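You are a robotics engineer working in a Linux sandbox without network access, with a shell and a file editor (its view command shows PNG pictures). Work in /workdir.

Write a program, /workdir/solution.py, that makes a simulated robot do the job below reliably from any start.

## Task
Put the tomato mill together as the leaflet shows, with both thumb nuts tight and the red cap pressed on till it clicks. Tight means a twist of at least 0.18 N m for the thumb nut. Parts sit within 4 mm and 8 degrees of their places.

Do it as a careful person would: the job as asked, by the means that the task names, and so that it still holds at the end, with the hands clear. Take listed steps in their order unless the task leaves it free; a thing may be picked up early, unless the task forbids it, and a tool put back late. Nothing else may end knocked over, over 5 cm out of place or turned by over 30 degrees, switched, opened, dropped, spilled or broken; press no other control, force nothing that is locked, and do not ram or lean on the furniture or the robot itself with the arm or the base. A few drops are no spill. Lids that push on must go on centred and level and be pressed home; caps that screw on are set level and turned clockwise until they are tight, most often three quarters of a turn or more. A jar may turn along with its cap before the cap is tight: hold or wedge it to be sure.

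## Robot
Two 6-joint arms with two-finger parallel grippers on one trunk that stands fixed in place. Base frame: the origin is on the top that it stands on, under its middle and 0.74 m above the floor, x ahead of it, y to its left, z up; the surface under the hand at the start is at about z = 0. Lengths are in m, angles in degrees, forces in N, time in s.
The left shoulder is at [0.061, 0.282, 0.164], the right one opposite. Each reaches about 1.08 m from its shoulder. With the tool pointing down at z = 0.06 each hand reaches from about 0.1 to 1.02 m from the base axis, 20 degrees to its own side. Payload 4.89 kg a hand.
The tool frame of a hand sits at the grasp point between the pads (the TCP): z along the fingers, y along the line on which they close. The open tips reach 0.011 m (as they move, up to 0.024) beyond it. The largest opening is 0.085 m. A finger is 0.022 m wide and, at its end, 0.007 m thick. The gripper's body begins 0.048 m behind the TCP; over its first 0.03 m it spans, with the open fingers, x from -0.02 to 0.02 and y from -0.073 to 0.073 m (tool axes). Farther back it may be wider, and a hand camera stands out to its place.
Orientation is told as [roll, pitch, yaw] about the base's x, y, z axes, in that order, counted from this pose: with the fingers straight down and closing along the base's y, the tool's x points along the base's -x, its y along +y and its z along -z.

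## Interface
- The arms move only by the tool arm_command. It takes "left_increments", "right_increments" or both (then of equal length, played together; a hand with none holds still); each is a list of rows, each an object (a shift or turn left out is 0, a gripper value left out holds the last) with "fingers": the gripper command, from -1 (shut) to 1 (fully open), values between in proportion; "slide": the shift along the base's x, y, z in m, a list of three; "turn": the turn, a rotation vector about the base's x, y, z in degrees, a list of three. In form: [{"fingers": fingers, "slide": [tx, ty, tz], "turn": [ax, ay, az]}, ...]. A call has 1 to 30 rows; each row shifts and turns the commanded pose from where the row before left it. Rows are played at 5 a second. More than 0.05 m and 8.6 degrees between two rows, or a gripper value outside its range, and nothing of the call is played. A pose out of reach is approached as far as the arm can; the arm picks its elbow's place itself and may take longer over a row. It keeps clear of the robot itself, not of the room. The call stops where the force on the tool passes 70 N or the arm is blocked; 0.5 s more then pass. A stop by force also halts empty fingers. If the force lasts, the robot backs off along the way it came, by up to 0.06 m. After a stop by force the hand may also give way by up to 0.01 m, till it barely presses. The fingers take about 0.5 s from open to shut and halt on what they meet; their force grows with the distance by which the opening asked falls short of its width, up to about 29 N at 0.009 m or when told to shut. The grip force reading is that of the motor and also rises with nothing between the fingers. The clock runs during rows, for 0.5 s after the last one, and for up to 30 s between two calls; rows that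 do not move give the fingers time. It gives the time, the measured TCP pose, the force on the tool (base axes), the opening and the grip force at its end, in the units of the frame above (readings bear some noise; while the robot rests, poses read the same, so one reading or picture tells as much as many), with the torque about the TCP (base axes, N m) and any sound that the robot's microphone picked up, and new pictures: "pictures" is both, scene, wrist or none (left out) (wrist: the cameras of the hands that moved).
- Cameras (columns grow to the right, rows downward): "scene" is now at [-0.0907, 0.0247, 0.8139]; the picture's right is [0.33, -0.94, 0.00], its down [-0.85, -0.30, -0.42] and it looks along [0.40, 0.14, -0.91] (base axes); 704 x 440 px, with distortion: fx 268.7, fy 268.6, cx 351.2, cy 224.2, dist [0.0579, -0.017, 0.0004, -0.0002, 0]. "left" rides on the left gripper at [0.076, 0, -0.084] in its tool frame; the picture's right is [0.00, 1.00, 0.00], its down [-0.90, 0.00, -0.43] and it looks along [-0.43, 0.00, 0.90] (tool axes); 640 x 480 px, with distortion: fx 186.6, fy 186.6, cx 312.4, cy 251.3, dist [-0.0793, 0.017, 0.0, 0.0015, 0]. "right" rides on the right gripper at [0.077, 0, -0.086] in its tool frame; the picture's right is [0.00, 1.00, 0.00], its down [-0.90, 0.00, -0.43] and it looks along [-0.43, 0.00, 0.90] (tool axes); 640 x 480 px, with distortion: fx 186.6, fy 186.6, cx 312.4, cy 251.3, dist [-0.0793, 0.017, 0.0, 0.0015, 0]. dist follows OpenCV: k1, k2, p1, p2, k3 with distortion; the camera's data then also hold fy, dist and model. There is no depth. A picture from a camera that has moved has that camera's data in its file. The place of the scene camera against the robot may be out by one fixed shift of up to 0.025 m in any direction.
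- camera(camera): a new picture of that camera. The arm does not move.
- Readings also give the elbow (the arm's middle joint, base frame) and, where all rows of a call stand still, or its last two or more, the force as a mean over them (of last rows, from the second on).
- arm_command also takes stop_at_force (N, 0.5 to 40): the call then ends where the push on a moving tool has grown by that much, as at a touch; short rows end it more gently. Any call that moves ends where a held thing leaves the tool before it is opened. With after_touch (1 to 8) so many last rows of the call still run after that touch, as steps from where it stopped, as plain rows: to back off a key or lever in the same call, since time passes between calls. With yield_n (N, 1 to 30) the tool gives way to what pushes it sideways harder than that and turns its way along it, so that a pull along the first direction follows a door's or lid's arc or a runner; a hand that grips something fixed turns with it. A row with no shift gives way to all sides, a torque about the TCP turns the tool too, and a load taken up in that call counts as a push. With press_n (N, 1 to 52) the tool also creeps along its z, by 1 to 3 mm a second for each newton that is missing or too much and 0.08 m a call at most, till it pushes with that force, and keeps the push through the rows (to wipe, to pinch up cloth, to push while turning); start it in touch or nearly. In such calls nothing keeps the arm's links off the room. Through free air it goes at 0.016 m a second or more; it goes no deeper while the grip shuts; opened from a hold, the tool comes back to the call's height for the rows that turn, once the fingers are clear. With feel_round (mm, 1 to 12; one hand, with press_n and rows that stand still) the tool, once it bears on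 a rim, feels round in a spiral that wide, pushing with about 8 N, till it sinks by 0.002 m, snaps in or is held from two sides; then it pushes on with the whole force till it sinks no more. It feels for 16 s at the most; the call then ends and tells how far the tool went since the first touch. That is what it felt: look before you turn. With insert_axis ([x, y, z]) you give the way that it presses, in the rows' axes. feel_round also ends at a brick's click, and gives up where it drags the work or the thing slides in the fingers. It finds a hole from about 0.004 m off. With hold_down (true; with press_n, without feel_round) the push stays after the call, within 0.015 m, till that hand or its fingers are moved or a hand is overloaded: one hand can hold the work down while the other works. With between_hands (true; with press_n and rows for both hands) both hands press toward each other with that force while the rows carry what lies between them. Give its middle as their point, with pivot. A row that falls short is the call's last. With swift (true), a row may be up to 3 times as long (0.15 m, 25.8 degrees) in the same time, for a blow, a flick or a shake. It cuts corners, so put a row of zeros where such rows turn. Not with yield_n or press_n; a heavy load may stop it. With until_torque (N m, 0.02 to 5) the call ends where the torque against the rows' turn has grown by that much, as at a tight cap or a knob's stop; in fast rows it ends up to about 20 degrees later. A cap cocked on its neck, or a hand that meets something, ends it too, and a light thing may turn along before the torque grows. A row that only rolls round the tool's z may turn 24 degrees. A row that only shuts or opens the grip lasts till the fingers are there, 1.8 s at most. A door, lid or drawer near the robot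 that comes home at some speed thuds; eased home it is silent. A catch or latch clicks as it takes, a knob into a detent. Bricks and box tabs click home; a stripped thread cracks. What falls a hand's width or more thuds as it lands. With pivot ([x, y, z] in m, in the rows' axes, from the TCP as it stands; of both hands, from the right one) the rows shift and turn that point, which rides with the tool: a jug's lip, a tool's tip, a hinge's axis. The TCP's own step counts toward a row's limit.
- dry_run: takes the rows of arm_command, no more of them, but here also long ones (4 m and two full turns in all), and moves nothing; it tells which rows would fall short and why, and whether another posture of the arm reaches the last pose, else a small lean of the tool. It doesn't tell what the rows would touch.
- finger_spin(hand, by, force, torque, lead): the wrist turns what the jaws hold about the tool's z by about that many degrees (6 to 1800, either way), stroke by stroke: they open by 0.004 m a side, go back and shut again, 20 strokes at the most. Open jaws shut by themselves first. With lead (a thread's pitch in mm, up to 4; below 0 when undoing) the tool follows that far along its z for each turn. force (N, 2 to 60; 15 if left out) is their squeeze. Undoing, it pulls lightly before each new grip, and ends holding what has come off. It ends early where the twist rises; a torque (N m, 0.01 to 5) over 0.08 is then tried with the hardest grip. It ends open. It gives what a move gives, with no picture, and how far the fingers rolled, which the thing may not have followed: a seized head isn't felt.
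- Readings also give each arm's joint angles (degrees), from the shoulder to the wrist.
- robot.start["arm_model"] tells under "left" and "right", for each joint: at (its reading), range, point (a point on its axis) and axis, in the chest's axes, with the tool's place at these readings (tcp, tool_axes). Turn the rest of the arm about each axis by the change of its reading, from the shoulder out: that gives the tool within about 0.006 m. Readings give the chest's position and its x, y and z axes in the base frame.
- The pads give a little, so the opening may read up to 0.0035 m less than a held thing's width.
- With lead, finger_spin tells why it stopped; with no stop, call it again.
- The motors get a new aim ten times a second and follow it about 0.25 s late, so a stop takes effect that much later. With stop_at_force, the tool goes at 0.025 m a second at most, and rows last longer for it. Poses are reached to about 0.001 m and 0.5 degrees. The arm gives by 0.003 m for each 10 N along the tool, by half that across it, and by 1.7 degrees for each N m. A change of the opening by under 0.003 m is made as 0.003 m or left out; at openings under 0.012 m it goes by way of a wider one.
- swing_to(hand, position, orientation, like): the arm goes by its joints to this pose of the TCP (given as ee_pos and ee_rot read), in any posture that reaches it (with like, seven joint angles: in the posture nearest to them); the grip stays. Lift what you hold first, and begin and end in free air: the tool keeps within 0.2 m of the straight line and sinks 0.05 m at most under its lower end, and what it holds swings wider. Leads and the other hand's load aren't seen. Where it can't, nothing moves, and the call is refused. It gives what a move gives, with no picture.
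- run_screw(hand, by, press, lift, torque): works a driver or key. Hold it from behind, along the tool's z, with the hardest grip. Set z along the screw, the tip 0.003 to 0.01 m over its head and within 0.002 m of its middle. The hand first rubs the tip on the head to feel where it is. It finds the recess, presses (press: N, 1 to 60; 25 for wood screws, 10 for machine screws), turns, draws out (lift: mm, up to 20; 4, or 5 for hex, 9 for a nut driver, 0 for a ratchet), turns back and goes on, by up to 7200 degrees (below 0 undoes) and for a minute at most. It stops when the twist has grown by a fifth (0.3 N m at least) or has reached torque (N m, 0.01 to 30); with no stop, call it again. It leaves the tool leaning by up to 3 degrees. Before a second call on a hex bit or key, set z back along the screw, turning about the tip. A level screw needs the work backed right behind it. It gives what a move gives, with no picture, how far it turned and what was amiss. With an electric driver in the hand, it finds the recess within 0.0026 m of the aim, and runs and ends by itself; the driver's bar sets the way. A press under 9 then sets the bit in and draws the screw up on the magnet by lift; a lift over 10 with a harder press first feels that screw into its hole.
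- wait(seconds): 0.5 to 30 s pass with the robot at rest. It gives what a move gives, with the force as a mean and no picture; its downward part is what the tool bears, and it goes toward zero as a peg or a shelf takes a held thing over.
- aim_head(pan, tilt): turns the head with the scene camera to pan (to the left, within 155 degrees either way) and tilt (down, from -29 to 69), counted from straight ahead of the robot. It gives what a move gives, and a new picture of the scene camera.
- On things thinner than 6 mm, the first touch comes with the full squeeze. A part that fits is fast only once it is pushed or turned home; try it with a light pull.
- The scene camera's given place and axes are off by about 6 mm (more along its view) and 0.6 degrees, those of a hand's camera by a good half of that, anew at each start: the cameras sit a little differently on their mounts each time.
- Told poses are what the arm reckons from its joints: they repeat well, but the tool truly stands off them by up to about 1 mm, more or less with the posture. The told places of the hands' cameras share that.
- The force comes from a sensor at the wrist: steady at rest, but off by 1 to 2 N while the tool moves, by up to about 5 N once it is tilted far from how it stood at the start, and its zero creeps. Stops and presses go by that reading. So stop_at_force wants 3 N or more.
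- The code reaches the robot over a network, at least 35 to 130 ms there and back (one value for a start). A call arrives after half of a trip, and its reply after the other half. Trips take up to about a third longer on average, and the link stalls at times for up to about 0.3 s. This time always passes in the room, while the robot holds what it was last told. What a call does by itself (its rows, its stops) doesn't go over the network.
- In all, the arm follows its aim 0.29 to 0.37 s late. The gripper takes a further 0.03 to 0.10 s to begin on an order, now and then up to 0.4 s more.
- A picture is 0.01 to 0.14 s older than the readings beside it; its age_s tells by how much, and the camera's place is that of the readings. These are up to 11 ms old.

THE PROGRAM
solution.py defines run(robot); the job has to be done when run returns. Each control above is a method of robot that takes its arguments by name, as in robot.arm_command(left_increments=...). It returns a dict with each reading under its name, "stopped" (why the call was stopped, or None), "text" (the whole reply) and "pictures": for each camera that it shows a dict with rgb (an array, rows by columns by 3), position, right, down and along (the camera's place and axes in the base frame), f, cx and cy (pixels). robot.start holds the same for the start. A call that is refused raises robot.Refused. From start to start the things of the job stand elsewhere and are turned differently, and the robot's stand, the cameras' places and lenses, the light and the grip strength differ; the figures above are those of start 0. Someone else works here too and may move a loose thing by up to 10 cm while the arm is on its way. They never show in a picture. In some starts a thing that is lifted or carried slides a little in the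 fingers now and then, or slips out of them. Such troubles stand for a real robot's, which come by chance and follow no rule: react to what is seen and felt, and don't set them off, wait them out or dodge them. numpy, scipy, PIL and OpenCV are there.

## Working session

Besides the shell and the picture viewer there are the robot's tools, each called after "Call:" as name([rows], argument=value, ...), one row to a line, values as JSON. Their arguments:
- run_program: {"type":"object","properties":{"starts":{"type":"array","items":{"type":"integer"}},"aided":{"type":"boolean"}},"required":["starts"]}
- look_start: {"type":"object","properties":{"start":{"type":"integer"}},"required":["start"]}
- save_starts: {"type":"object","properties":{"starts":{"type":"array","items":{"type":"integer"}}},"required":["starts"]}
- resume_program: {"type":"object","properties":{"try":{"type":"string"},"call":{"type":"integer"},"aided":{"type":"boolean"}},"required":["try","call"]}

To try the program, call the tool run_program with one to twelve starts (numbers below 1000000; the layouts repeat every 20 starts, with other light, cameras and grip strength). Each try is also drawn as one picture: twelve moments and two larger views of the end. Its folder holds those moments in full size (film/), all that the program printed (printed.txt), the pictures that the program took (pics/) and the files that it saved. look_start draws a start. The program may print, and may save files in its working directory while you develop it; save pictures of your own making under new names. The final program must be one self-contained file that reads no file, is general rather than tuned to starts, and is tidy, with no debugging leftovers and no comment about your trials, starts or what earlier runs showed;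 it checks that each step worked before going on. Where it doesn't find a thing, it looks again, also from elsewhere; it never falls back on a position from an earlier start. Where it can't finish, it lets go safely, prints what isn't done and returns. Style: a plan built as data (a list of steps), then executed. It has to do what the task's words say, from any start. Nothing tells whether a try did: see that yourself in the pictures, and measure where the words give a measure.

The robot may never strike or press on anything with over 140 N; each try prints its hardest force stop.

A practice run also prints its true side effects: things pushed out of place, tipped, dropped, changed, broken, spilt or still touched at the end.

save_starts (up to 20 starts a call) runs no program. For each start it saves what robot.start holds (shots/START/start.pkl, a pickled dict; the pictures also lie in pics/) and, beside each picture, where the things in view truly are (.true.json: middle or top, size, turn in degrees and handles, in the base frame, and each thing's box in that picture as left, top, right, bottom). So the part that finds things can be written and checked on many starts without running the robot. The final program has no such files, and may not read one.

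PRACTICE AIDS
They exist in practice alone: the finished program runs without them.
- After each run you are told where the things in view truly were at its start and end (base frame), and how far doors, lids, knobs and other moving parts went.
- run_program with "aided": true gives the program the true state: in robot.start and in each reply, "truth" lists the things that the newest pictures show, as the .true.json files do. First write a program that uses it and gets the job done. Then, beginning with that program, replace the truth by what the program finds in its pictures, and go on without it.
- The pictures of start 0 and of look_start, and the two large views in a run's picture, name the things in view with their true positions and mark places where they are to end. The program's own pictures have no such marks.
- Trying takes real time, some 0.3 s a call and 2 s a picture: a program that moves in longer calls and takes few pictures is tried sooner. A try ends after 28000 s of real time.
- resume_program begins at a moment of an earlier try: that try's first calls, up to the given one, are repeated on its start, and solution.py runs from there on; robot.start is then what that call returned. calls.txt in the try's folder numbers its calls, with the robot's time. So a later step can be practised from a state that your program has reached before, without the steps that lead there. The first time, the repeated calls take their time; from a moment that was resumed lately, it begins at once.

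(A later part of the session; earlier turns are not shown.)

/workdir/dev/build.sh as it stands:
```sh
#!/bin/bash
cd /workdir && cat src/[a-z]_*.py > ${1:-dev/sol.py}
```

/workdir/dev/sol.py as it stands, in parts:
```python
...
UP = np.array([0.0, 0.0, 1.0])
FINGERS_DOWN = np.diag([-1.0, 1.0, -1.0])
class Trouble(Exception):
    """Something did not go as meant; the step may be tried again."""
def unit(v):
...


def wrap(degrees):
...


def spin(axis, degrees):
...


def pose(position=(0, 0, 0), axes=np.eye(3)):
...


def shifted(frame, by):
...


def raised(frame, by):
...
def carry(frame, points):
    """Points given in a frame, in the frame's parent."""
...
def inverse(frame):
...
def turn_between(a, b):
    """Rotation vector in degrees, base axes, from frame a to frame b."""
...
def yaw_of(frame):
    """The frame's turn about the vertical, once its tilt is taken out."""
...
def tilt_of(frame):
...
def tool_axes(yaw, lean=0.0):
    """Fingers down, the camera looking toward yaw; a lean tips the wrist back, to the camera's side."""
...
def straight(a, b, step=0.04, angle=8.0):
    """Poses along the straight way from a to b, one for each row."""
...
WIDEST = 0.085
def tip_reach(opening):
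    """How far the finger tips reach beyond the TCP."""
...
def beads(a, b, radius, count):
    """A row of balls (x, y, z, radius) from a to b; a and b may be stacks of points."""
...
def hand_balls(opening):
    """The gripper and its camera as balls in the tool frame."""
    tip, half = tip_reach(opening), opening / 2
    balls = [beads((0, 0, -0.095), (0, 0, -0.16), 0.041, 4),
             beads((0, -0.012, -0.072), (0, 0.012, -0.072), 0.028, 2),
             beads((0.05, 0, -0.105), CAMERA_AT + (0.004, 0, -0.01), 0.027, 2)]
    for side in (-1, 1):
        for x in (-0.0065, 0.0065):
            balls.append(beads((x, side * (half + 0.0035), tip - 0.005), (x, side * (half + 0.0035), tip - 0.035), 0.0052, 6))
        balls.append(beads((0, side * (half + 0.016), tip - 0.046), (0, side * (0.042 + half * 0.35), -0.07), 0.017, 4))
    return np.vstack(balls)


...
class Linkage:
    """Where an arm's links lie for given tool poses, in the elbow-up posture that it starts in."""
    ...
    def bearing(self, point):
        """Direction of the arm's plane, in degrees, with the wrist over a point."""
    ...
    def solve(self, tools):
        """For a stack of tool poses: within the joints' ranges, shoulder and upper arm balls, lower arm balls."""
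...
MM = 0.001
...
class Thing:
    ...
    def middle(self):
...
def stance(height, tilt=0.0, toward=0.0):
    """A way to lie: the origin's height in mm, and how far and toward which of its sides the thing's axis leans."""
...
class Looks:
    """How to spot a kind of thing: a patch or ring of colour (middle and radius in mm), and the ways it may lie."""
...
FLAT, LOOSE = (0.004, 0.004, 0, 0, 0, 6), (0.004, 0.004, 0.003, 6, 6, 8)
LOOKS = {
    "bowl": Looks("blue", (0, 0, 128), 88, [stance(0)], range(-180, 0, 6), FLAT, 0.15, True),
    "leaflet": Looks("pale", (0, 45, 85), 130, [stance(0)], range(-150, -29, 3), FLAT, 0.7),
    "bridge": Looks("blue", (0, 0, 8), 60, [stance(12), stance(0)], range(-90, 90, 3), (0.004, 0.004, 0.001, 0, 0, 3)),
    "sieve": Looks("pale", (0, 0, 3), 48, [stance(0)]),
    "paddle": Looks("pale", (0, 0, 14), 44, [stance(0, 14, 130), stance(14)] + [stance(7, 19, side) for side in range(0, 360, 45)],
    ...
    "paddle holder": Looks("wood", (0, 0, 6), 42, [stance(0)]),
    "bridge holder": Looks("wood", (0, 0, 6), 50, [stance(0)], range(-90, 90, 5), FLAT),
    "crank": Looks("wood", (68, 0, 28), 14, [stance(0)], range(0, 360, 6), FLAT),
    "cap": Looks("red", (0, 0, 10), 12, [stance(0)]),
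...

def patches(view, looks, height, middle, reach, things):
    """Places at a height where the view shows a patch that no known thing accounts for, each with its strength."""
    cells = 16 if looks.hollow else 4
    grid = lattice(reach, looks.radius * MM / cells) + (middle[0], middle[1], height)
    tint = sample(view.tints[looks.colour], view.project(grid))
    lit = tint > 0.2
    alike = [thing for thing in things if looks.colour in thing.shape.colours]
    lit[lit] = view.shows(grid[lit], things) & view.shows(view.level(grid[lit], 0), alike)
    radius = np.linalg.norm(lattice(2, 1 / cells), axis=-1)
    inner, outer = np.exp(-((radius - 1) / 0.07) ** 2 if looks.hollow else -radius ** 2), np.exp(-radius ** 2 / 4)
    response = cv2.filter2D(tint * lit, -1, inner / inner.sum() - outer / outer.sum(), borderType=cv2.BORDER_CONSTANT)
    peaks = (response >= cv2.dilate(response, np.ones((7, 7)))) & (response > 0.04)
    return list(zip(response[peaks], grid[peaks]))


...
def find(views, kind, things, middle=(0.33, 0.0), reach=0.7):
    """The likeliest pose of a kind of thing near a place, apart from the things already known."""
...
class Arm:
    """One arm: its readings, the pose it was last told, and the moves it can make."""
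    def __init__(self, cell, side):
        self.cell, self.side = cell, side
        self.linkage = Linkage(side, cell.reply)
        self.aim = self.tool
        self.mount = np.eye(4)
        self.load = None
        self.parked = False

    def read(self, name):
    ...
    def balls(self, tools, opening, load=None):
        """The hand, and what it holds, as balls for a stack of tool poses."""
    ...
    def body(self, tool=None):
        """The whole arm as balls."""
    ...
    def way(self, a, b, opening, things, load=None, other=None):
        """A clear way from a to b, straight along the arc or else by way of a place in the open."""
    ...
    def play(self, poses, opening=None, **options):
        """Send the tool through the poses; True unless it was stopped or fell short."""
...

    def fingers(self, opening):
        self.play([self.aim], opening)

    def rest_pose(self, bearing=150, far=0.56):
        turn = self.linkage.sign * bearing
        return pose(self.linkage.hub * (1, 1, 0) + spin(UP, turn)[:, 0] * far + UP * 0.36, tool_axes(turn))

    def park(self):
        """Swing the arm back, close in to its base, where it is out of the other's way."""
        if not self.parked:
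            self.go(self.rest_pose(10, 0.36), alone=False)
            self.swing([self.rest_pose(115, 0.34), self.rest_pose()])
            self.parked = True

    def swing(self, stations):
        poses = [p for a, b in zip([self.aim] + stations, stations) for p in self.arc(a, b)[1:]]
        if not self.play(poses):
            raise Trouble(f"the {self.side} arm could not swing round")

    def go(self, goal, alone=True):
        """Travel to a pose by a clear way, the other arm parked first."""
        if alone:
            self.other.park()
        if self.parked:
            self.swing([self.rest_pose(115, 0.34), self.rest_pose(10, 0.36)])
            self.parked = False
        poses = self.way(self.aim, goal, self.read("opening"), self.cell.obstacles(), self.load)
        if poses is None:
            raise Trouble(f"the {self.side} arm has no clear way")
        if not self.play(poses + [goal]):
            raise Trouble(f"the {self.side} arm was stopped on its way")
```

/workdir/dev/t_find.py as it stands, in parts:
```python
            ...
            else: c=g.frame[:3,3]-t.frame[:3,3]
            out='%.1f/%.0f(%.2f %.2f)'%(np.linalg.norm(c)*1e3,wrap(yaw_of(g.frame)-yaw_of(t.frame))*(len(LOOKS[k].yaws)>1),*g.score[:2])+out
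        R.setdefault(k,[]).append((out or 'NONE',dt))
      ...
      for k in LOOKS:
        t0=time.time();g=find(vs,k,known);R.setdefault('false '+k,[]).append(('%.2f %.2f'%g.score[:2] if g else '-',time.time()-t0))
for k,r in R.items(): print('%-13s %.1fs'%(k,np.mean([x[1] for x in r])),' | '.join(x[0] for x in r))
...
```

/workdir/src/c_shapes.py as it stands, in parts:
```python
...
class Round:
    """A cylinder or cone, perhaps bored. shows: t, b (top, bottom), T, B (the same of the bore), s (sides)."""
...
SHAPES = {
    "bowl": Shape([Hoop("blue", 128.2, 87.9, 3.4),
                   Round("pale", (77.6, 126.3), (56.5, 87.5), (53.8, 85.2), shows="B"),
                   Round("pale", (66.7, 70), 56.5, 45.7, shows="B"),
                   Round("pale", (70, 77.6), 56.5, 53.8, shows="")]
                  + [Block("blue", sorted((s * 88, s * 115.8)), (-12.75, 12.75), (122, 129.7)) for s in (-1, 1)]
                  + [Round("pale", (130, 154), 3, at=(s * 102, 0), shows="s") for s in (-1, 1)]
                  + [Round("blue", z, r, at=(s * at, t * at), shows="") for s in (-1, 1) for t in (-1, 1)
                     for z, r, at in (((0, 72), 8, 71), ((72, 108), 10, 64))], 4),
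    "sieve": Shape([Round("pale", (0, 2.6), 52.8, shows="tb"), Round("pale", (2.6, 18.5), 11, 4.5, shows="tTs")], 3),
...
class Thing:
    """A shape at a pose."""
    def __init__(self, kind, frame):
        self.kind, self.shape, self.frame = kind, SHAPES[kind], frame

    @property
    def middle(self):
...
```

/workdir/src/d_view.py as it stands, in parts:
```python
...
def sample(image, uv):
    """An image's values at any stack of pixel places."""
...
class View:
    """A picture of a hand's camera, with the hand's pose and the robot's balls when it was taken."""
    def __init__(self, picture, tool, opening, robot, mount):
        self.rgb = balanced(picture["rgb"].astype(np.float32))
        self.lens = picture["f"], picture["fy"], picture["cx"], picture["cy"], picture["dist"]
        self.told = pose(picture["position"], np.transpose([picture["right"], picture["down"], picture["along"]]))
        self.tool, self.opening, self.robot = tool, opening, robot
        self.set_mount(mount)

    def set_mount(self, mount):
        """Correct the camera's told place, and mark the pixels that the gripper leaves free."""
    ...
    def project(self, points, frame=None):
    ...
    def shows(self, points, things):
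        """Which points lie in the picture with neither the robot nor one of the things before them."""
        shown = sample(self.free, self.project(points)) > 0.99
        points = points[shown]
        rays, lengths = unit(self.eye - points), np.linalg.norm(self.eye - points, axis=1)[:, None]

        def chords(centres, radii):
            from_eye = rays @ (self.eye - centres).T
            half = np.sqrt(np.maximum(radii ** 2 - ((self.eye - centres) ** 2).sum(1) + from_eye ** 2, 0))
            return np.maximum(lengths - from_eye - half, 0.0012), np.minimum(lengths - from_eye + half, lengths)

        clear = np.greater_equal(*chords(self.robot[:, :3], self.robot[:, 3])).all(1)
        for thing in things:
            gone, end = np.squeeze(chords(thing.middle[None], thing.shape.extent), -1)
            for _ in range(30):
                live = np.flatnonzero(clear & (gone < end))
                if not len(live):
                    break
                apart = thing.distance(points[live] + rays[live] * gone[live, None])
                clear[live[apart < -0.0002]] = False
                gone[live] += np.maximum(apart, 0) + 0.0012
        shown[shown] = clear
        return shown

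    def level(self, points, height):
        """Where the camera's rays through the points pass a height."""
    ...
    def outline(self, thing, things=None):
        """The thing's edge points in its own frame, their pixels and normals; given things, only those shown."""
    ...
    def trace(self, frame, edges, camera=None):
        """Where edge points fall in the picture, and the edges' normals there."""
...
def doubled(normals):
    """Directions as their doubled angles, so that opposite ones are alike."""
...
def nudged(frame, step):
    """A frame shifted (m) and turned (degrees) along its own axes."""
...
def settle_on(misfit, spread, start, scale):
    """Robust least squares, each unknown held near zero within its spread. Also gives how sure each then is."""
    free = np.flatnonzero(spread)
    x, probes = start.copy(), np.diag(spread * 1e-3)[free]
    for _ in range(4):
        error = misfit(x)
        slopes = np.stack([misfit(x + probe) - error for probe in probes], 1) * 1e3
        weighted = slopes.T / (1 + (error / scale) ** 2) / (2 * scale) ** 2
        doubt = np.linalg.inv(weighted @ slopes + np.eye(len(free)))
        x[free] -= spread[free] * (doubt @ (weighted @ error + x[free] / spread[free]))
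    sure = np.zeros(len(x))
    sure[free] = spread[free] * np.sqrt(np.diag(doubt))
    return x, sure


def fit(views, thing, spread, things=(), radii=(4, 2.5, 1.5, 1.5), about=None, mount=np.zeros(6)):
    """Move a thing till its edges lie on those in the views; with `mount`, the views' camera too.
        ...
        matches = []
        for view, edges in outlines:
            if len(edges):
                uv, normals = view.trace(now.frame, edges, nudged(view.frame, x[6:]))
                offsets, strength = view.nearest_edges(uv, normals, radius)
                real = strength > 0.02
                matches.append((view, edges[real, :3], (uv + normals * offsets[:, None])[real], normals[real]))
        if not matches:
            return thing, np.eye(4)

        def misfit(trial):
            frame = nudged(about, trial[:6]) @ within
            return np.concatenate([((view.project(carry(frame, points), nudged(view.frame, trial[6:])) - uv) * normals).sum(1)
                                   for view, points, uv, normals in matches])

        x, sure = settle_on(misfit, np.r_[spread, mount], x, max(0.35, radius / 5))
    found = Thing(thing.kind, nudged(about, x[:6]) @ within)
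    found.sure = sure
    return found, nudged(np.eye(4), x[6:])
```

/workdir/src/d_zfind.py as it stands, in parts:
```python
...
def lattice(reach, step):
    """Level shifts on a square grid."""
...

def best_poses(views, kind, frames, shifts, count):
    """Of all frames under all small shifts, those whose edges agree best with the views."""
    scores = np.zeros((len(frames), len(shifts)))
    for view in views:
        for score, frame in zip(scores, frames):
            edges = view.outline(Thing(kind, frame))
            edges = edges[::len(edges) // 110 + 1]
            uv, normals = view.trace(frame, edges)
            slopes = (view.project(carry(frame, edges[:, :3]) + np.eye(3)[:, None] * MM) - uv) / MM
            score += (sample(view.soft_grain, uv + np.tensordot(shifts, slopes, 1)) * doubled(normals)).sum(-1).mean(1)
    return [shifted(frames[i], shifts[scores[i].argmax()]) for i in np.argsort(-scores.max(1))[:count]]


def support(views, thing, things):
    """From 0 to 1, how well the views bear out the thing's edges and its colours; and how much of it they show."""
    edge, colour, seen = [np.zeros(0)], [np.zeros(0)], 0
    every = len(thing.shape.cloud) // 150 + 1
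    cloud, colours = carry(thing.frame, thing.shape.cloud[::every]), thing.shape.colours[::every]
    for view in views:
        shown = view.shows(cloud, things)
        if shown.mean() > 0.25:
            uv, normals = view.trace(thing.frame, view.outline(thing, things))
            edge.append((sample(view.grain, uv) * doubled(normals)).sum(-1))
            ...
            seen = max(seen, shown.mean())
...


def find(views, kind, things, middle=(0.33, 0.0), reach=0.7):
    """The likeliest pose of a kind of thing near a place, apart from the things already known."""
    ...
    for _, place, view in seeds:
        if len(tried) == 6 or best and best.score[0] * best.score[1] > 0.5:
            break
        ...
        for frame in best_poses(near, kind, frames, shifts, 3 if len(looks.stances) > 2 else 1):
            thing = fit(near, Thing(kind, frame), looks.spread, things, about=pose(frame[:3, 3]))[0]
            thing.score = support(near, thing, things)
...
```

View /workdir/v/a.png

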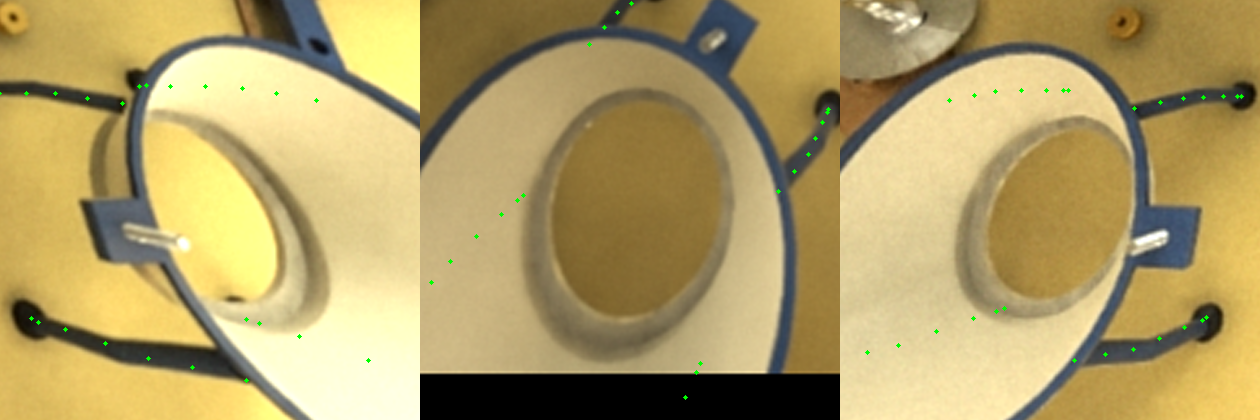

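```bash
cd /workdir && python3 - <<'E'
s=open('/workdir/src/c_shapes.py').read()
s=s.replace('''[Round("blue", z, r, at=(s * at, t * at), shows="") for s in (-1, 1) for t in (-1, 1)
                     for z, r, at in (((0, 72), 8, 71), ((72, 108), 10, 64))], 4)''','''[Round("black", z, r, at=(s * at, t * at), shows="") for s in (-1, 1) for t in (-1, 1)
                     for z, r, at in (((0, 8), 12, 72.5), ((8, 55), 8, 70), ((55, 100), 10, 64))], 4)''')
s=s.replace('''        self.kind, self.shape, self.frame = kind, SHAPES[kind], frame
''','''        self.kind, self.shape, self.frame = kind, SHAPES[kind], frame
        self.merit = 0.0
''')
open('/workdir/src/c_shapes.py','w').write(s)

s=open('/workdir/src/d_zfind.py').read()
a=s.index('def support');b=s.index('def find')
s=s[:a]+'''def merit(views, thing, things):
    """From 0 to 1, how well the views bear out the thing's edges and its colours."""
    edges, tints = [], []
    every = len(thing.shape.cloud) // 150 + 1
    cloud, colours = carry(thing.frame, thing.shape.cloud[::every]), thing.shape.colours[::every]
    for view in views:
        uv, normals = view.trace(thing.frame, view.outline(thing, things))
        edges.append((sample(view.grain, uv) * doubled(normals)).sum(-1))
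        shown = view.shows(cloud + unit(view.eye - cloud) * 0.006, [thing, *things])
        tints += [sample(view.tints[name], view.project(cloud[shown & (colours == name)])) for name in set(colours)]
    edges, tints = np.concatenate(edges), np.concatenate(tints)
    full = len(views[0].outline(thing))
    return edges.sum() / max(len(edges), 0.3 * full) * min(1.0, 0.55 + 0.6 * tints.sum() / (len(tints) + 1))


def home_in(views, thing, things, spread, leeway=0.008):
    """The thing as the views show it, looked for within a small level shift of where it is thought to be."""
    shifts = lattice(leeway, max(leeway / 8, min(np.linalg.norm(view.eye - thing.middle) for view in views) / 200))
    frame = best_poses(views, thing.kind, [thing.frame], shifts.reshape(-1, 3), 1, 400)[0]
    found = fit(views, Thing(thing.kind, frame), spread, things, about=pose(frame[:3, 3]))[0]
    found.merit = merit(views, found, things)
    return found


'''+s[b:]
s=s.replace('def best_poses(views, kind, frames, shifts, count):','def best_poses(views, kind, frames, shifts, count, points=110):').replace('len(edges) // 110 + 1','len(edges) // points + 1')
s=s.replace('best and best.score[0] * best.score[1] > 0.5','best and best.merit > 0.62')
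a=s.index('            thing = fit(near')
s=s[:a]+'''            thing = home_in(near, Thing(kind, frame), things, looks.spread, min(leeway, 0.02))
            if not best or thing.merit > best.merit:
                best = thing
    return best
'''
open('/workdir/src/d_zfind.py','w').write(s)
s=open('/workdir/src/d_view.py').read()
s=s.replace('''    found = Thing(thing.kind, nudged(about, x[:6]) @ within)
    found.sure = sure
    return found, nudged(np.eye(4), x[6:])''','''    return Thing(thing.kind, nudged(about, x[:6]) @ within), nudged(np.eye(4), x[6:])''')
s=s.replace('x, sure = settle_on','x = settle_on')
s=s.replace('''        doubt = np.linalg.inv(weighted @ slopes + np.eye(len(free)))
        x[free] -= spread[free] * (doubt @ (weighted @ error + x[free] / spread[free]))
    sure = np.zeros(len(x))
    sure[free] = spread[free] * np.sqrt(np.diag(doubt))
    return x, sure''','''        step = np.linalg.solve(weighted @ slopes + np.eye(len(free)), weighted @ error + x[free] / spread[free])
        x[free] -= spread[free] * step
    return x''').replace(' Also gives how sure each then is.','')
s=s.replace('''            return thing, np.eye(4)''','''            break''')
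open('/workdir/src/d_view.py','w').write(s)
s=open('/workdir/dev/t_find.py').read()
s=s.replace("(%.2f %.2f)'","(%.2f)'").replace("*g.score[:2])","g.merit)").replace("'%.2f %.2f'%g.score[:2]","'%.2f'%g.merit")
open('/workdir/dev/t_find.py','w').write(s)
E
dev/build.sh; cd dev; O=-f python3 t_find.py | cut -c1-330
```

```text
bowl          1.5s 0.0/-0(0.86) | 0.5/-0(0.89) | 0.1/0(0.88) | 0.2/0(0.87) | 0.7/4(0.75) | 0.5/0(0.86) | 0.3/0(0.87) | 0.4/0(0.87) | 0.1/0(0.88)
leaflet       1.1s 0.5/-0(0.90) | 2.3/-0(0.89) | 0.7/-0(0.87) | 0.7/0(0.89) | 2.2/0(0.91) | 9.5/0(0.68) | 1.8/-0(0.86) | 4.6/2(0.75) | 2.5/-0(0.89)
bridge        1.7s 1.2/-0(0.77) | 1.3/-0(0.81) | 4.6/-0(0.64) | 1.2/-0(0.77) | 2.3/-0(0.73) | 1.7/-0(0.77) | 1.3/-0(0.73) | 1.0/0(0.78) | 1.3/0(0.75)
sieve         0.6s 1.0/0(0.78) | 0.9/-0(0.82) | 0.1/-0(0.78) | 0.7/0(0.80) | 1.8/0(0.77) | 0.9/0(0.78) | 0.5/-0(0.75) | 1.1/0(0.76) | 1.4/0(0.83)
paddle        5.9s 1.0/-2(0.60) z0=-0.8 tilt 12/12 dir 140 | 1.6/-0(0.66) z0=12.7 tilt 0/0 dir 141 | 2.2/2(0.48) z0=2.2 tilt 19/20 dir 41 | 0.5/-2(0.46) z0=0.4 tilt 13/13 dir 128 | 330.8/-135(0.42) z0=5.6 tilt 26/14 dir -100 | 1.8/1(0.58) z0=12.5 tilt 1/0 dir -47 | 1.6/-1(0.57) z0=7.4 tilt 15/14 dir -117 | 0.9/-1(0.60) z0=0.3 ti
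paddle holder 0.7s 1.1/0(0.63) | 1.3/0(0.53) | 0.6/0(0.57) | 0.9/0(0.64) | 3.0/0(0.45) | 0.6/0(0.64) | 6.3/0(0.44) | 0.4/0(0.60) | 6.9/0(0.37)
bridge holder 2.4s 1.0/-0(0.53) | 517.8/4(0.21) | 931.0/-110(0.09) | 597.1/59(0.25) | 545.8/5(0.21) | 558.7/-64(0.19) | 1.1/-0(0.55) | 611.4/88(0.23) | 1.0/1(0.56)
crank         1.7s 0.3/-0(0.64) | 1.3/-1(0.62) | 1.4/-0(0.55) | 1.1/0(0.66) | 1.9/-1(0.53) | 2.5/-1(0.54) | 0.6/-1(0.62) | 1.1/-0(0.65) | 1.5/0(0.56)
cap           0.3s 0.5/0(0.60) | 1.2/0(0.60) | 1.2/0(0.70) | 1.0/0(0.70) | 1.3/0(0.65) | 1.7/-0(0.73) | 0.4/-0(0.73) | 0.7/-0(0.66) | 1.2/0(0.70)
spring        0.9s 0.6/0(0.86) | 1.0/0(0.78) | 1.3/-0(0.74) | 0.3/0(0.86) | 3.1/0(0.71) | 1.1/0(0.72) | 1.0/0(0.81) | 1.3/0(0.83) | 0.9/-0(0.83)
nut           0.9s 0.8/-0(0.67) | 1.2/-0(0.58) | 1.0/0(0.55) | 1.7/-0(0.52) | 2.4/0(0.60) | 3.0/0(0.53) | 0.6/0(0.58) | 1.7/-0(0.56) | 1.9/-0(0.61) | 1.6/-0(0.57) | 0.8/-0(0.54) | 1.1/0(0.38) | 1.6/0(0.68) | 0.4/0(0.62) | 1.7/-0(0.63) | 0.4/-0(0.40) | 0.8/-0(0.60) | 1.4/0(0.58)
false bowl    1.6s 0.15 | 0.15 | 0.14 | 0.16 | 0.75 | 0.13 | 0.18 | 0.14 | 0.15
false leaflet 1.7s 0.15 | 0.30 | 0.77 | 0.58 | 0.32 | 0.32 | 0.76 | 0.50 | 0.79
false bridge  0.4s - | - | - | - | 0.21 | - | 0.14 | - | -
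false sieve   0.8s 0.19 | 0.30 | 0.31 | 0.26 | 0.27 | 0.26 | 0.21 | 0.24 | 0.25
false paddle  5.5s 0.41 | 0.36 | 0.43 | 0.31 | 0.36 | 0.35 | 0.36 | 0.35 | 0.42
false paddle holder 0.7s 0.13 | 0.20 | 0.09 | 0.18 | 0.17 | 0.14 | 0.09 | 0.23 | 0.31
false bridge holder 2.3s 0.10 | 0.63 | 0.11 | 0.23 | 0.20 | 0.12 | 0.12 | 0.18 | 0.56
false crank   2.3s 0.28 | 0.55 | 0.34 | 0.22 | 0.33 | 0.36 | 0.15 | 0.28 | 0.17
false cap     0.3s - | - | 0.70 | - | 0.72 | 0.68 | - | 0.66 | 0.70
false spring  1.1s 0.08 | 0.09 | 0.15 | 0.13 | 0.12 | 0.07 | 0.13 | 0.13 | 0.06
false nut     1.0s 0.31 | 0.06 | 0.07 | 0.13 | 0.16 | 0.26 | 0.08 | 0.09 | 0.08
```

```bash
cd /workdir && python3 - <<'E'
s=open('/workdir/src/d_zfind.py').read()
s=s.replace('''    "bridge holder": Looks("wood", (0, 0, 6), 50, [stance(0)], range(-90, 90, 5), FLAT),\n''','')
s=s.replace('''def patches(view,''','''def unclaimed(view, points, colour, things):
    """Which points the view shows with no known thing of that colour before or behind them."""
    return view.shows(view.level(points, 0), [thing for thing in things if colour in thing.shape.colours])


def patches(view,''')
s=s.replace('''    alike = [thing for thing in things if looks.colour in thing.shape.colours]
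    lit[lit] = view.shows(grid[lit], things) & view.shows(view.level(grid[lit], 0), alike)
''','''    lit[lit] = view.shows(grid[lit], things) & unclaimed(view, grid[lit], looks.colour, things)
''')
s=s.replace('''            if not best or thing.merit > best.merit:
                best = thing''','''            cloud = carry(thing.frame, thing.shape.cloud[thing.shape.colours == looks.colour])
            own = max(unclaimed(v, cloud[::len(cloud) // 60 + 1], looks.colour, things).mean() for v in near)
            if own > 0.45 and thing.merit > (best.merit if best else 0.3):
                best = thing''')
open('/workdir/src/d_zfind.py','w').write(s)

s=open('/workdir/src/b_kin.py').read()
s=s.replace('''        for x in (-0.0065, 0.0065):
            balls.append(beads((x, side * (half + 0.0035), tip - 0.005), (x, side * (half + 0.0035), tip - 0.035), 0.0052, 6))
''','''        for x in (-0.008, 0, 0.008):
            balls.append(beads((x, side * (half + 0.0035), tip - 0.0036), (x, side * (half + 0.0035), tip - 0.036), 0.0037, 6))
        balls.append(beads((0, side * (half + 0.006), tip - 0.014), (0, side * (half + 0.007), tip - 0.032), 0.007, 3))
''')
open('/workdir/src/b_kin.py','w').write(s)

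s=open('/workdir/src/e_arm.py').read()
s=s.replace('''        self.load = None
        self.parked = False
''','''        self.load = None
        self.parked = False
''')
s=s.replace('''    def fingers(self, opening):
        self.play([self.aim], opening)
''','''    def fingers(self, opening):
        self.play([self.aim], opening)

    def slide(self, by, step=0.04, **options):
        """Shift the tool straight from where it was last told to be."""
        return self.play(straight(self.aim, shifted(self.aim, by), step), **options)

    def settle(self, goal):
        """Bring the tool onto a pose close by, till the readings agree with it."""
        for _ in range(6):
            slide, turn = goal[:3, 3] - self.tool[:3, 3], turn_between(self.tool, goal)
            if np.linalg.norm(slide) < 0.00025 and np.linalg.norm(turn) < 0.12:
                return
            if not self.play([pose(self.aim[:3, 3] + slide, spin(turn, 1) @ self.aim[:3, :3])]):
                raise Trouble(f"the {self.side} hand met something")

    def command(self, name, **arguments):
        """A call that moves the tool in a way of its own."""
        reply = self.cell.call(name, **arguments)
        self.aim = self.tool
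        return reply

    def look(self):
        picture = self.cell.call("camera", camera=self.side)["pictures"][self.side]
        robot = np.vstack([self.body()[:-12], self.other.body(), Linkage.MAST])
        return View(picture, self.tool, self.read("opening"), robot, self.mount)
''')
s=s.replace('''    def go(self, goal, alone=True):''','''    def go(self, goal, opening=None, alone=True):''')
s=s.replace('''        poses = self.way(self.aim, goal, self.read("opening"), self.cell.obstacles(), self.load)''','''        poses = self.way(self.aim, goal, max(self.read("opening"), opening or 0), self.cell.obstacles(), self.load)''')
s=s.replace('''        if not self.play(poses + [goal]):
            raise Trouble(f"the {self.side} arm was stopped on its way")''','''        if not self.play(poses + [goal], opening):
            raise Trouble(f"the {self.side} arm was stopped on its way")''')
open('/workdir/src/e_arm.py','w').write(s)
E
cat > src/f_cell.py <<'E'


# ---------------------------------------------------------------- knowing where things are

SURVEY = ((0.42, 0.3, 0), (0.38, 0.02, 0), (0.3, -0.28, -60))
PARTS = ("bridge", "sieve", "paddle", "crank", "cap", "spring", "first nut", "second nut")


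def kind_of(name):
    return "nut" if name.endswith("nut") else name


class Cell:
    """The robot, and where it believes the things to be."""

    def __init__(self, robot):
        self.robot, self.reply = robot, robot.start
        self.things, self.fitted = {}, []
        self.arms = {side: Arm(self, side) for side in ("left", "right")}

    def call(self, name, **arguments):
        try:
            reply = getattr(self.robot, name)(**arguments)
        except self.robot.Refused as refusal:
            raise Trouble(f"{name} was refused: {refusal}")
        if "left_ee_pos" in reply:
            self.reply = reply
        return reply

    def obstacles(self, *but):
        return [thing for name, thing in self.things.items() if name not in but]

    def sweep(self, arm, stations):
        """Pictures from high above the table; stations are (x, y, yaw) as for the left arm."""
        views = []
        for x, y, yaw in stations:
            arm.go(pose((x, arm.linkage.sign * y, 0.31), tool_axes(arm.linkage.sign * yaw)), WIDEST)
            views.append(arm.look())
        return views

    def spot(self, views, name, *where):
        """Look for a thing in the views and note its pose."""
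        found = find(views, kind_of(name), self.obstacles(name), *where)
        if found:
            self.things[name] = found
        return found

    def calibrate(self, arm):
        """Find how a hand's camera truly sits, from three sides of the empty bowl."""
        views = []
        for yaw, height in ((-130, 0.2), (-40, 0.26), (50, 0.2)):
            axes = tool_axes(arm.linkage.sign * yaw)
            arm.go(pose(self.things["bowl"].frame[:3, 3] + UP * height - axes[:, 0] * 0.03, axes))
            views.append(arm.look())
        bowl = self.things["bowl"]
        for radii in ((12, 8, 5, 3), (3, 2, 1.5, 1.5)):
            bowl, change = fit(views, bowl, (0.02, 0.02, 0, 0, 0, 5), radii=radii, mount=(0.005,) * 3 + (0.6,) * 3)
            arm.mount = arm.mount @ change
            for view in views:
                view.set_mount(arm.mount)
        if merit(views, bowl, []) < 0.7:
            raise Trouble("the pictures of the bowl do not agree")
        self.things["bowl"] = bowl
        return views

    def survey(self):
        for arm in self.arms.values():
            arm.slide(UP * max(0.34 - arm.aim[2, 3], 0))
        views = []
        for arm in (self.arms["right"], self.arms["left"]):
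            high = self.sweep(arm, SURVEY)
            for name in ("bowl", "leaflet"):
                if name not in self.things and not self.spot(high, name):
                    raise Trouble(f"the {name} is not to be seen")
            views += self.calibrate(arm) + high
            for view in high:
                view.set_mount(arm.mount)
        self.spot(views, "leaflet")
        for name in PARTS + ("paddle holder",):
            found = self.spot(views, name)
            if name == "bridge" and found and found.frame[2, 3] > 0.006:
                self.things["bridge holder"] = Thing("bridge holder", raised(found.frame, -found.frame[2, 3]))

    def recheck(self, views, name):
        """The thing's pose from close views: where it was, or else somewhere near."""
        thing = self.things[name]
        found = home_in(views, thing, self.obstacles(name), LOOKS[thing.kind].spread)
        if found.merit < 0.5:
            other = find(views, thing.kind, self.obstacles(name), thing.middle, 0.15)
            found = other if other and other.merit > found.merit + 0.03 else found
        if found.merit < 0.38:
            del self.things[name]
            raise Trouble(f"the {name} is not where it was")
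        self.things[name] = found
        return found

    def locate_mill(self, views, loads):
        """Fit the bowl anew; the parts in it go along."""
        before = self.things["bowl"]
        hiding = self.obstacles("bowl") + loads
        bowl = home_in(views, before, hiding, (0.004, 0.004, 0.001, 0, 0, 3))
        if bowl.merit < 0.55:
            raise Trouble("the bowl is not where it was")
        for name in self.fitted:
            self.things[name].frame = bowl.frame @ inverse(before.frame) @ self.things[name].frame
        self.things["bowl"] = bowl
E
cat > src/g_job.py <<'E'


# ---------------------------------------------------------------- taking hold of a part

@dataclass
class Grip:
    """In mm: where on its axis the pads take a part, how far the tips pass that place, and its width there."""
    height: float
    depth: float
    width: float
    turns: range = range(0, 360, 15)


GRIPS = {"sieve": Grip(12, 7, 22), "paddle": Grip(54, 14, 12.7), "spring": Grip(21, 10, 20.4),
         "bridge": Grip(4, 7, 26, range(0, 360, 180)), "nut": Grip(10.5, 6, 23.8),
         "crank": Grip(6, 4.5, 24, range(0, 360, 180)), "cap": Grip(8, 5.5, 21.6)}
FINGER_ROOM = 0.02


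@dataclass
class Grasp:
    arm: Arm
    tool: np.ndarray
    above: np.ndarray
    turn: float
    lean: float
    cost: float = 0.0


def grasp_poses(thing, turn, lean):
    """The tool's pose for a grasp, kept off the table, and the pose from which it comes in."""
    grip = GRIPS[thing.kind]
    pads = thing.frame @ pose(UP * grip.height * MM, tool_axes(turn, lean))
    along = pads[:3, 2]
    lowest = pads[2, 3] - 0.011 * abs(pads[2, 0]) - (grip.width * MM / 2 + 0.007) * abs(pads[2, 1])
    depth = min(grip.depth * MM, (lowest - 0.0015) / max(-along[2], 0.1))
    tool = shifted(pads, along * (depth - tip_reach(grip.width * MM)))
    nearest = ((carry(thing.frame, thing.shape.cloud) - pads[:3, 3]) @ along).min()
    return tool, shifted(tool, along * (nearest - depth - 0.022))


def seat_poses(step, bowl, held):
    """The tool's poses that put a part, held so, on its seat."""
    return np.array([bowl @ pose(np.multiply(step.seat, MM), spin(UP, yaw)) @ inverse(held) for yaw in step.yaws])


def strain(arm, tools):
    """A price for turning the wrist far from its middle."""
    return np.array([abs(wrap(yaw_of(tool @ pose(axes=FINGERS_DOWN)) - arm.linkage.bearing(tool[:3, 3]))) for tool in tools]) / 180


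def best_seat(cell, arm, step, held, but):
    """The roomiest tool pose that seats the part, with its price; None if there is none."""
    tools = seat_poses(step, cell.things["bowl"].frame, held)
    opening, parked = GRIPS[step.kind].width * MM + 0.012, arm.other.body(arm.other.rest_pose())
    room = np.min([arm.room([raised(tool, rise) for tool in tools], opening, cell.obstacles(*but), other=parked)
                   for rise in (0, 0.1)], axis=0)
    cost = strain(arm, tools) + 2 * np.maximum(1 - room / 0.01, 0)
    return (tools[cost.argmin()], cost.min()) if room[cost.argmin()] > 0.0005 else None


def grasps(cell, name, leans):
    """The clear ways to take hold of a part, the cheapest first."""
    thing, found = cell.things[name], []
    grip = GRIPS[thing.kind]
    options = [(turn, lean, *grasp_poses(thing, turn, lean)) for turn in grip.turns for lean in leans]
    options = [option for option in options if option[2][2, 2] < -0.6]
    for arm in cell.arms.values() if options else ():
        parked = arm.other.body(arm.other.rest_pose())
        tools, aboves = np.array([option[2] for option in options]), np.array([option[3] for option in options])
        room = np.min([arm.room(stack, grip.width * MM + FINGER_ROOM, cell.obstacles(name), other=parked)
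                       for stack in (tools, aboves, [raised(tool, 0.04) for tool in tools])], axis=0)
        costs = strain(arm, tools) + 4 * np.maximum(1 - room / 0.02, 0) + 1.5 * arm.parked
        found += [Grasp(arm, tool, above, turn, lean, cost + abs(lean) / 15)
                  for (turn, lean, tool, above), cost, gap_left in zip(options, costs, room) if gap_left > 0.002]
    return sorted(found, key=lambda grasp: grasp.cost)


def choose_grasp(cell, step):
    thing = cell.things[step.name]
    for grasp in grasps(cell, step.name, (0,)):
        if best_seat(cell, grasp.arm, step, inverse(grasp.tool) @ thing.frame, [step.name]):
            return grasp
    raise Trouble(f"no hand can take the {step.name}")


def pick(cell, step):
    """Take the part up, after a close look at it. Gives the arm that holds it."""
    name, width = step.name, GRIPS[step.kind].width * MM
    for _ in range(4):
        grasp = choose_grasp(cell, step)
        arm = grasp.arm
        arm.go(grasp.above, width + FINGER_ROOM)
        thing = cell.recheck([arm.look()], name)
        tool, above = grasp_poses(thing, grasp.turn, grasp.lean)
        if np.linalg.norm(above[:3, 3] - grasp.above[:3, 3]) < 0.008 and np.linalg.norm(turn_between(tool, grasp.tool)) < 8:
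            break
    else:
        raise Trouble(f"the {name} does not keep still")
    arm.settle(above)
    if not arm.slide(tool[:3, 3] - arm.tool[:3, 3], 0.005, stop_at_force=5):
        raise Trouble(f"the fingers met something at the {name}")
    arm.settle(tool)
    arm.fingers(0)
    if not -0.004 < arm.read("opening") - width < 0.002:
        raise Trouble(f"the {name} is not between the fingers")
    held = inverse(arm.tool) @ thing.frame
    centre = carry(held, UP * GRIPS[step.kind].height * MM)
    arm.load = Thing(thing.kind, shifted(held, (0, -centre[1], 0)))
    del cell.things[name]
    if not arm.slide(UP * 0.04, 0.015):
        raise Trouble(f"the {name} did not come up")
    return arm


# ---------------------------------------------------------------- putting a part on its seat

def measure(cell, arm, step, views):
    """Look at the held part and at its seat. Gives the tool's pose with the part home."""
    view = arm.look()
    views.append(view)
    grip = carry(arm.load.frame, UP * GRIPS[step.kind].height * MM)
    turnable = len(LOOKS[step.kind].yaws) > 1
    load = Thing(step.kind, view.tool @ arm.load.frame)
    load = fit([view], load, (0.002, 0.001, 0.0007, 0.5, 1.5, 2 * turnable), cell.obstacles(), about=view.tool @ pose(grip))[0]
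    arm.load = Thing(step.kind, inverse(view.tool) @ load.frame)
    view.load = load
    cell.locate_mill(views, [])
    bowl = cell.things["bowl"].frame
    if step.onto:
        base = fit(views, cell.things[step.onto], step.play, cell.obstacles(step.onto))[0]
        cell.things[step.onto] = base
    seat = bowl @ pose(np.multiply(step.seat, MM))
    if step.onto:
        axis, foot = base.frame[:3, 2], base.frame[:3, 3]
        seat[:2, 3] = (foot + axis * (step.guide * MM - foot[2]) / axis[2])[:2]
        if step.kind == "crank":
            seat[:3, :3] = spin(UP, yaw_of(base.frame))
    now = yaw_of(load.frame) - yaw_of(seat)
    yaw = now if len(step.yaws) > 2 else min(step.yaws, key=lambda yaw: abs(wrap(yaw - now)))
    return seat @ pose(axes=spin(UP, yaw)) @ inverse(arm.load.frame)


def insert(cell, arm, step):
    """Carry the held part to the mill and let it down onto its seat."""
    seat = best_seat(cell, arm, step, arm.load.frame, [])
    if not seat:
        raise Trouble(f"the {step.name} cannot be seated as it is held")
    home, views = seat[0], []
    clear = raised(home, max(0.178 - step.seat[2] * MM, step.entry * MM + 0.015))
    arm.go(shifted(clear, clear[:3, 1] * 0.035))
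    home = measure(cell, arm, step, views)
    arm.play([raised(home, clear[2, 3] - home[2, 3]), raised(home, step.entry * MM + 0.006)])
    home = measure(cell, arm, step, views)
    arm.settle(raised(home, step.entry * MM + 0.002))
    arm.slide(-UP * (step.entry * MM + 0.005), 0.0015, stop_at_force=4)
    short = arm.tool[2, 3] - home[2, 3]
    print(f"{step.name}: {short / MM:.1f} mm short", (arm.tool[:3, 3] - home[:3, 3]) / MM, arm.read("wrist_force"))
    if short > 0.002:
        reply = arm.command("arm_command", **{f"{arm.side}_increments": [{}]}, press_n=10, feel_round=3, insert_axis=[0, 0, -1])
        print(reply["text"][:400])
        short = arm.tool[2, 3] - home[2, 3]
        print(f"{step.name}: {short / MM:.1f} mm short", (arm.tool[:3, 3] - home[:3, 3]) / MM)
        if short > 0.002:
            raise Trouble(f"the {step.name} does not go home")


def let_go(cell, arm, step):
    cell.things[step.name] = Thing(step.kind, arm.tool @ arm.load.frame)
    cell.fitted.append(step.name)
    arm.load = None
    arm.fingers(GRIPS[step.kind].width * MM + 0.012)


def withdraw(arm):
    arm.slide(UP * max(0.22 - arm.aim[2, 3], 0.03), 0.02)


@dataclass
class Step:
    """A part's seat in the bowl's frame and the rise from which it may touch, in mm."""
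    name: str
    seat: tuple
    entry: float
    yaws: tuple = range(0, 360, 15)
    onto: str = None
    guide: float = 0
    play: tuple = (0.0015, 0.0015, 0, 0, 0, 0)

    @property
    def kind(self):
        return kind_of(self.name)


SHAFT = (0.0015, 0.0015, 0.0003, 1, 1, 4)
PLAN = [Step("sieve", (0, 0, 70), 9),
        Step("paddle", (0, 0, 75), 14, (0,), "sieve", 89),
        Step("spring", (0, 0, 98), 67, onto="paddle", guide=150, play=SHAFT),
        Step("bridge", (0, 0, 130), 35, (0, 180)),
        Step("first nut", (102, 0, 150), 4),
        Step("second nut", (-102, 0, 150), 4),
        Step("crank", (0, 0, 143.6), 22, (0,), "paddle", 155, SHAFT),
        Step("cap", (0, 0, 158), 7, onto="paddle", guide=162, play=SHAFT)]


def assemble(cell, step):
    arm = pick(cell, step)
    insert(cell, arm, step)
    let_go(cell, arm, step)
    withdraw(arm)
    arm.look()


def run(robot):
    cell = Cell(robot)
    cell.survey()
    for step in PLAN[:4]:
        assemble(cell, step)
E
python3 - <<'E'
s=open('/workdir/src/d_view.py').read()
s=s.replace('''        self.tool, self.opening, self.robot = tool, opening, robot
''','''        self.tool, self.opening, self.robot, self.load = tool, opening, robot, None
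''')
s=s.replace('''        for thing in things:
            gone, end''','''        for thing in [*things, self.load] if self.load else things:
            gone, end''')
open('/workdir/src/d_view.py','w').write(s)
E
cat > dev/hook.py <<'E'


# ---- development only
import pickle, time, os, glob, sys
np.set_printoptions(precision=2, suppress=True, linewidth=200)
_N = dict(calls=0, pics=0)
_call, _look = Cell.call, Arm.look
def _state(cell):
    return dict(things={n: (t.kind, t.frame.copy(), t.merit) for n, t in cell.things.items()}, fitted=list(cell.fitted),
                arms={s: dict(aim=a.aim, mount=a.mount, parked=a.parked, load=(a.load.kind, a.load.frame) if a.load else None) for s, a in cell.arms.items()})
def _restore(cell, st):
    cell.things = {n: Thing(k, f) for n, (k, f, m) in st['things'].items()}; cell.fitted = st['fitted']
    for s, a in cell.arms.items():
        d = st['arms'][s]; a.aim, a.mount, a.parked = d['aim'], d['mount'], d['parked']; a.load = Thing(*d['load']) if d['load'] else None
def call(self, name, **k):
    pickle.dump(_state(self), open('st%04d.pkl' % _N['calls'], 'wb'))
    r = _call(self, name, **k); _N['calls'] += 1; self.last = r
    if r['stopped'] or 'out of reach' in r['text'] or 'sound' in r['text'] or name not in ('arm_command', 'camera') or 'press_n' in k:
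        lines = [l for l in r['text'].split('\n') if not l.startswith(('left_', 'right_', 'chest', 'head', 'clock', 'picture'))]
        print('   [%d t=%.0f] %s' % (_N['calls'], self.reply['clock'], ' / '.join(lines)[:420]))
    return r
def look(self):
    v = _look(self); r = self.cell.last
    pickle.dump(dict(pic=r['pictures'][self.side], cam=self.side, read={k: x for k, x in self.cell.reply.items() if k not in ('pictures', 'truth')},
                     truth=r.get('truth'), state=_state(self.cell)), open('s%04d.pkl' % _N['calls'], 'wb'))
    return v
Cell.call, Arm.look = call, look
def _trace(owner, name, after=None):
    f = getattr(owner, name) if not isinstance(owner, dict) else owner[name]
    def g(*a, **k):
        r = f(*a, **k)
        print('[%d] %s' % (_N['calls'], after(r, *a)))
        return r
    setattr(owner, name, g) if not isinstance(owner, dict) else owner.__setitem__(name, g)
def _d(f): return '%s yaw %.2f tilt %.1f' % (f[:3, 3] * 1000, yaw_of(f), tilt_of(f))
_trace(Cell, 'recheck', lambda r, c, v, n: 'recheck %s %s m%.2f' % (n, _d(r.frame), r.merit))
_trace(Cell, 'survey', lambda r, c: 'survey cpu %.0f ' % time.process_time() + '; '.join('%s %s m%.2f' % (n, np.round(t.frame[:3, 3] * 1000), t.merit) for n, t in c.things.items()))
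_trace(globals(), 'choose_grasp', lambda g, c, s: 'grasp %s %s turn %d lean %d cost %.1f' % (s.name, g.arm.side, g.turn, g.lean, g.cost))
_trace(globals(), 'pick', lambda a, c, s: 'picked %s opening %.1f t=%.0f held %s' % (s.name, a.read('opening') * 1000, c.reply['clock'], _d(pose(axes=FINGERS_DOWN) @ a.load.frame)))
_trace(globals(), 'measure', lambda h, c, a, s, v: 'measure held %s | bowl %s m%.2f%s' % (_d(pose(axes=FINGERS_DOWN) @ a.load.frame), _d(c.things['bowl'].frame), c.things['bowl'].merit, ' | onto ' + _d(inverse(c.things['bowl'].frame) @ c.things[s.onto].frame) if s.onto else ''))
def resume(robot, folder, n):
    cell = Cell.__new__(Cell)
    st0 = pickle.load(open('/workdir/shots/0/start.pkl', 'rb'))
    robot.start = {**st0, **robot.start} if 'arm_model' not in robot.start else robot.start
    cell.__init__(robot); _restore(cell, pickle.load(open('/workdir/runs/%s/st%04d.pkl' % (folder, n), 'rb'))); _N['calls'] = n
    return cell
E
cat > dev/mk.sh <<'E'
#!/bin/bash
# dev build: sources + hooks (+ optional extra file)
cd /workdir && dev/build.sh && cat dev/sol.py dev/hook.py $1 > solution.py && python3 -c "import ast;ast.parse(open('solution.py').read())"
E
chmod +x dev/mk.sh; dev/mk.sh; cd dev; python3 t_find.py 4,7 | cut -c1-200
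```

```text
bowl          1.3s 0.7/4(0.75) | 0.4/0(0.87)
leaflet       1.2s 1.7/0(0.87) | 4.6/2(0.75)
bridge        1.7s 2.3/-0(0.73) | 1.0/0(0.78)
sieve         0.4s 1.8/0(0.77) | 1.1/0(0.76)
paddle        4.9s 330.8/-135(0.42) z0=5.6 tilt 26/14 dir -100 | 0.9/-1(0.60) z0=0.3 tilt 14/13 dir 127
paddle holder 0.5s 3.0/0(0.45) | 0.4/0(0.60)
crank         1.2s 1.9/-1(0.53) | 1.1/-0(0.65)
cap           0.2s 1.3/0(0.65) | 0.7/-0(0.66)
spring        0.6s 3.1/0(0.71) | 1.3/0(0.83)
nut           0.8s 1.9/-0(0.61) | 1.6/-0(0.57) | 1.7/-0(0.63) | 0.4/-0(0.40)
```

Call:
run_program(starts=[21], aided=true)

```text
start 21: the program crashed; ended at 73 s after 34 calls; force stops 0; side effects: none; picture: runs/011_start21/film.png
truly, at the start (base frame, m): sieve plate middle [0.247, 0.406, 0.01], turned 25.0 degrees; mill paddle middle [0.497, 0.349, 0.044], turned 106.0 degrees; coil spring middle [0.204, 0.14, 0.016], turned 150.0 degrees; mill bridge middle [0.348, -0.13, 0.016], turned 4.0 degrees; mill crank middle [0.561, 0.075, 0.023], turned -114.0 degrees; thumb nut middle [0.329, -0.26, 0.008], turned 114.0 degrees; thumb nut middle [0.562, -0.046, 0.008], turned -57.0 degrees; crank cap middle [0.311, 0.223, 0.009], turned 117.0 degrees; mill bowl middle [0.34, 0.05, 0.077], turned -90.0 degrees; leaflet middle [0.71, 0.036, 0.133], turned -90.0 degrees; bridge holder middle [0.348, -0.13, 0.006], turned -86.0 degrees
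truly, at the end (base frame, m): sieve plate middle [0.247, 0.406, 0.01], turned 25.0 degrees; mill paddle middle [0.497, 0.349, 0.044], turned 106.0 degrees; coil spring middle [0.204, 0.14, 0.016], turned 150.0 degrees; mill bridge middle [0.348, -0.13, 0.016], turned 4.0 degrees; mill crank middle [0.561, 0.075, 0.023], turned -114.0 degrees; thumb nut middle [0.329, -0.26, 0.008], turned 114.0 degrees; thumb nut middle [0.562, -0.046, 0.008], turned -57.0 degrees; crank cap middle [0.311, 0.223, 0.009], turned 117.0 degrees; mill bowl middle [0.34, 0.05, 0.077], turned -90.0 degrees; bridge holder middle [0.348, -0.13, 0.006], turned -86.0 degrees; paddle holder middle [0.473, 0.254, 0.014], turned -77.0 degrees; leaflet middle [0.71, 0.036, 0.133], turned -90.0 degrees
[34] survey cpu 12 bowl [340.  50.   0.] m0.00; leaflet [618.  37.   0.] m0.88; bridge [ 348. -130.   12.] m0.79; bridge holder [ 348. -130.    0.] m0.00; sieve [248. 407.   0.] m0.71; paddle [506. 357.  -0.] m0.64; crank [576. 105.   0.] m0.60; cap [312. 224.   0.] m0.75; spring [205. 140.   0.] m0.81; first nut [ 329. -259.    0.] m0.71; second nut [560. -48.   0.] m0.54; paddle holder [475. 255.  -0.] m0.61
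Traceback (most recent call last):
  File "solution.py", line 1231, in run
    assemble(cell, step)
    ~~~~~~~~^^^^^^^^^^^^
  File "solution.py", line 1220, in assemble
    arm = pick(cell, step)
  File "solution.py", line 1262, in g
    r = f(*a, **k)
  File "solution.py", line 1104, in pick
    grasp = choose_grasp(cell, step)
  File "solution.py", line 1262, in g
    r = f(*a, **k)
  File "solution.py", line 1097, in choose_grasp
    raise Trouble(f"no hand can take the {step.name}")
<run_path>.Trouble: no hand can take the sieve
```

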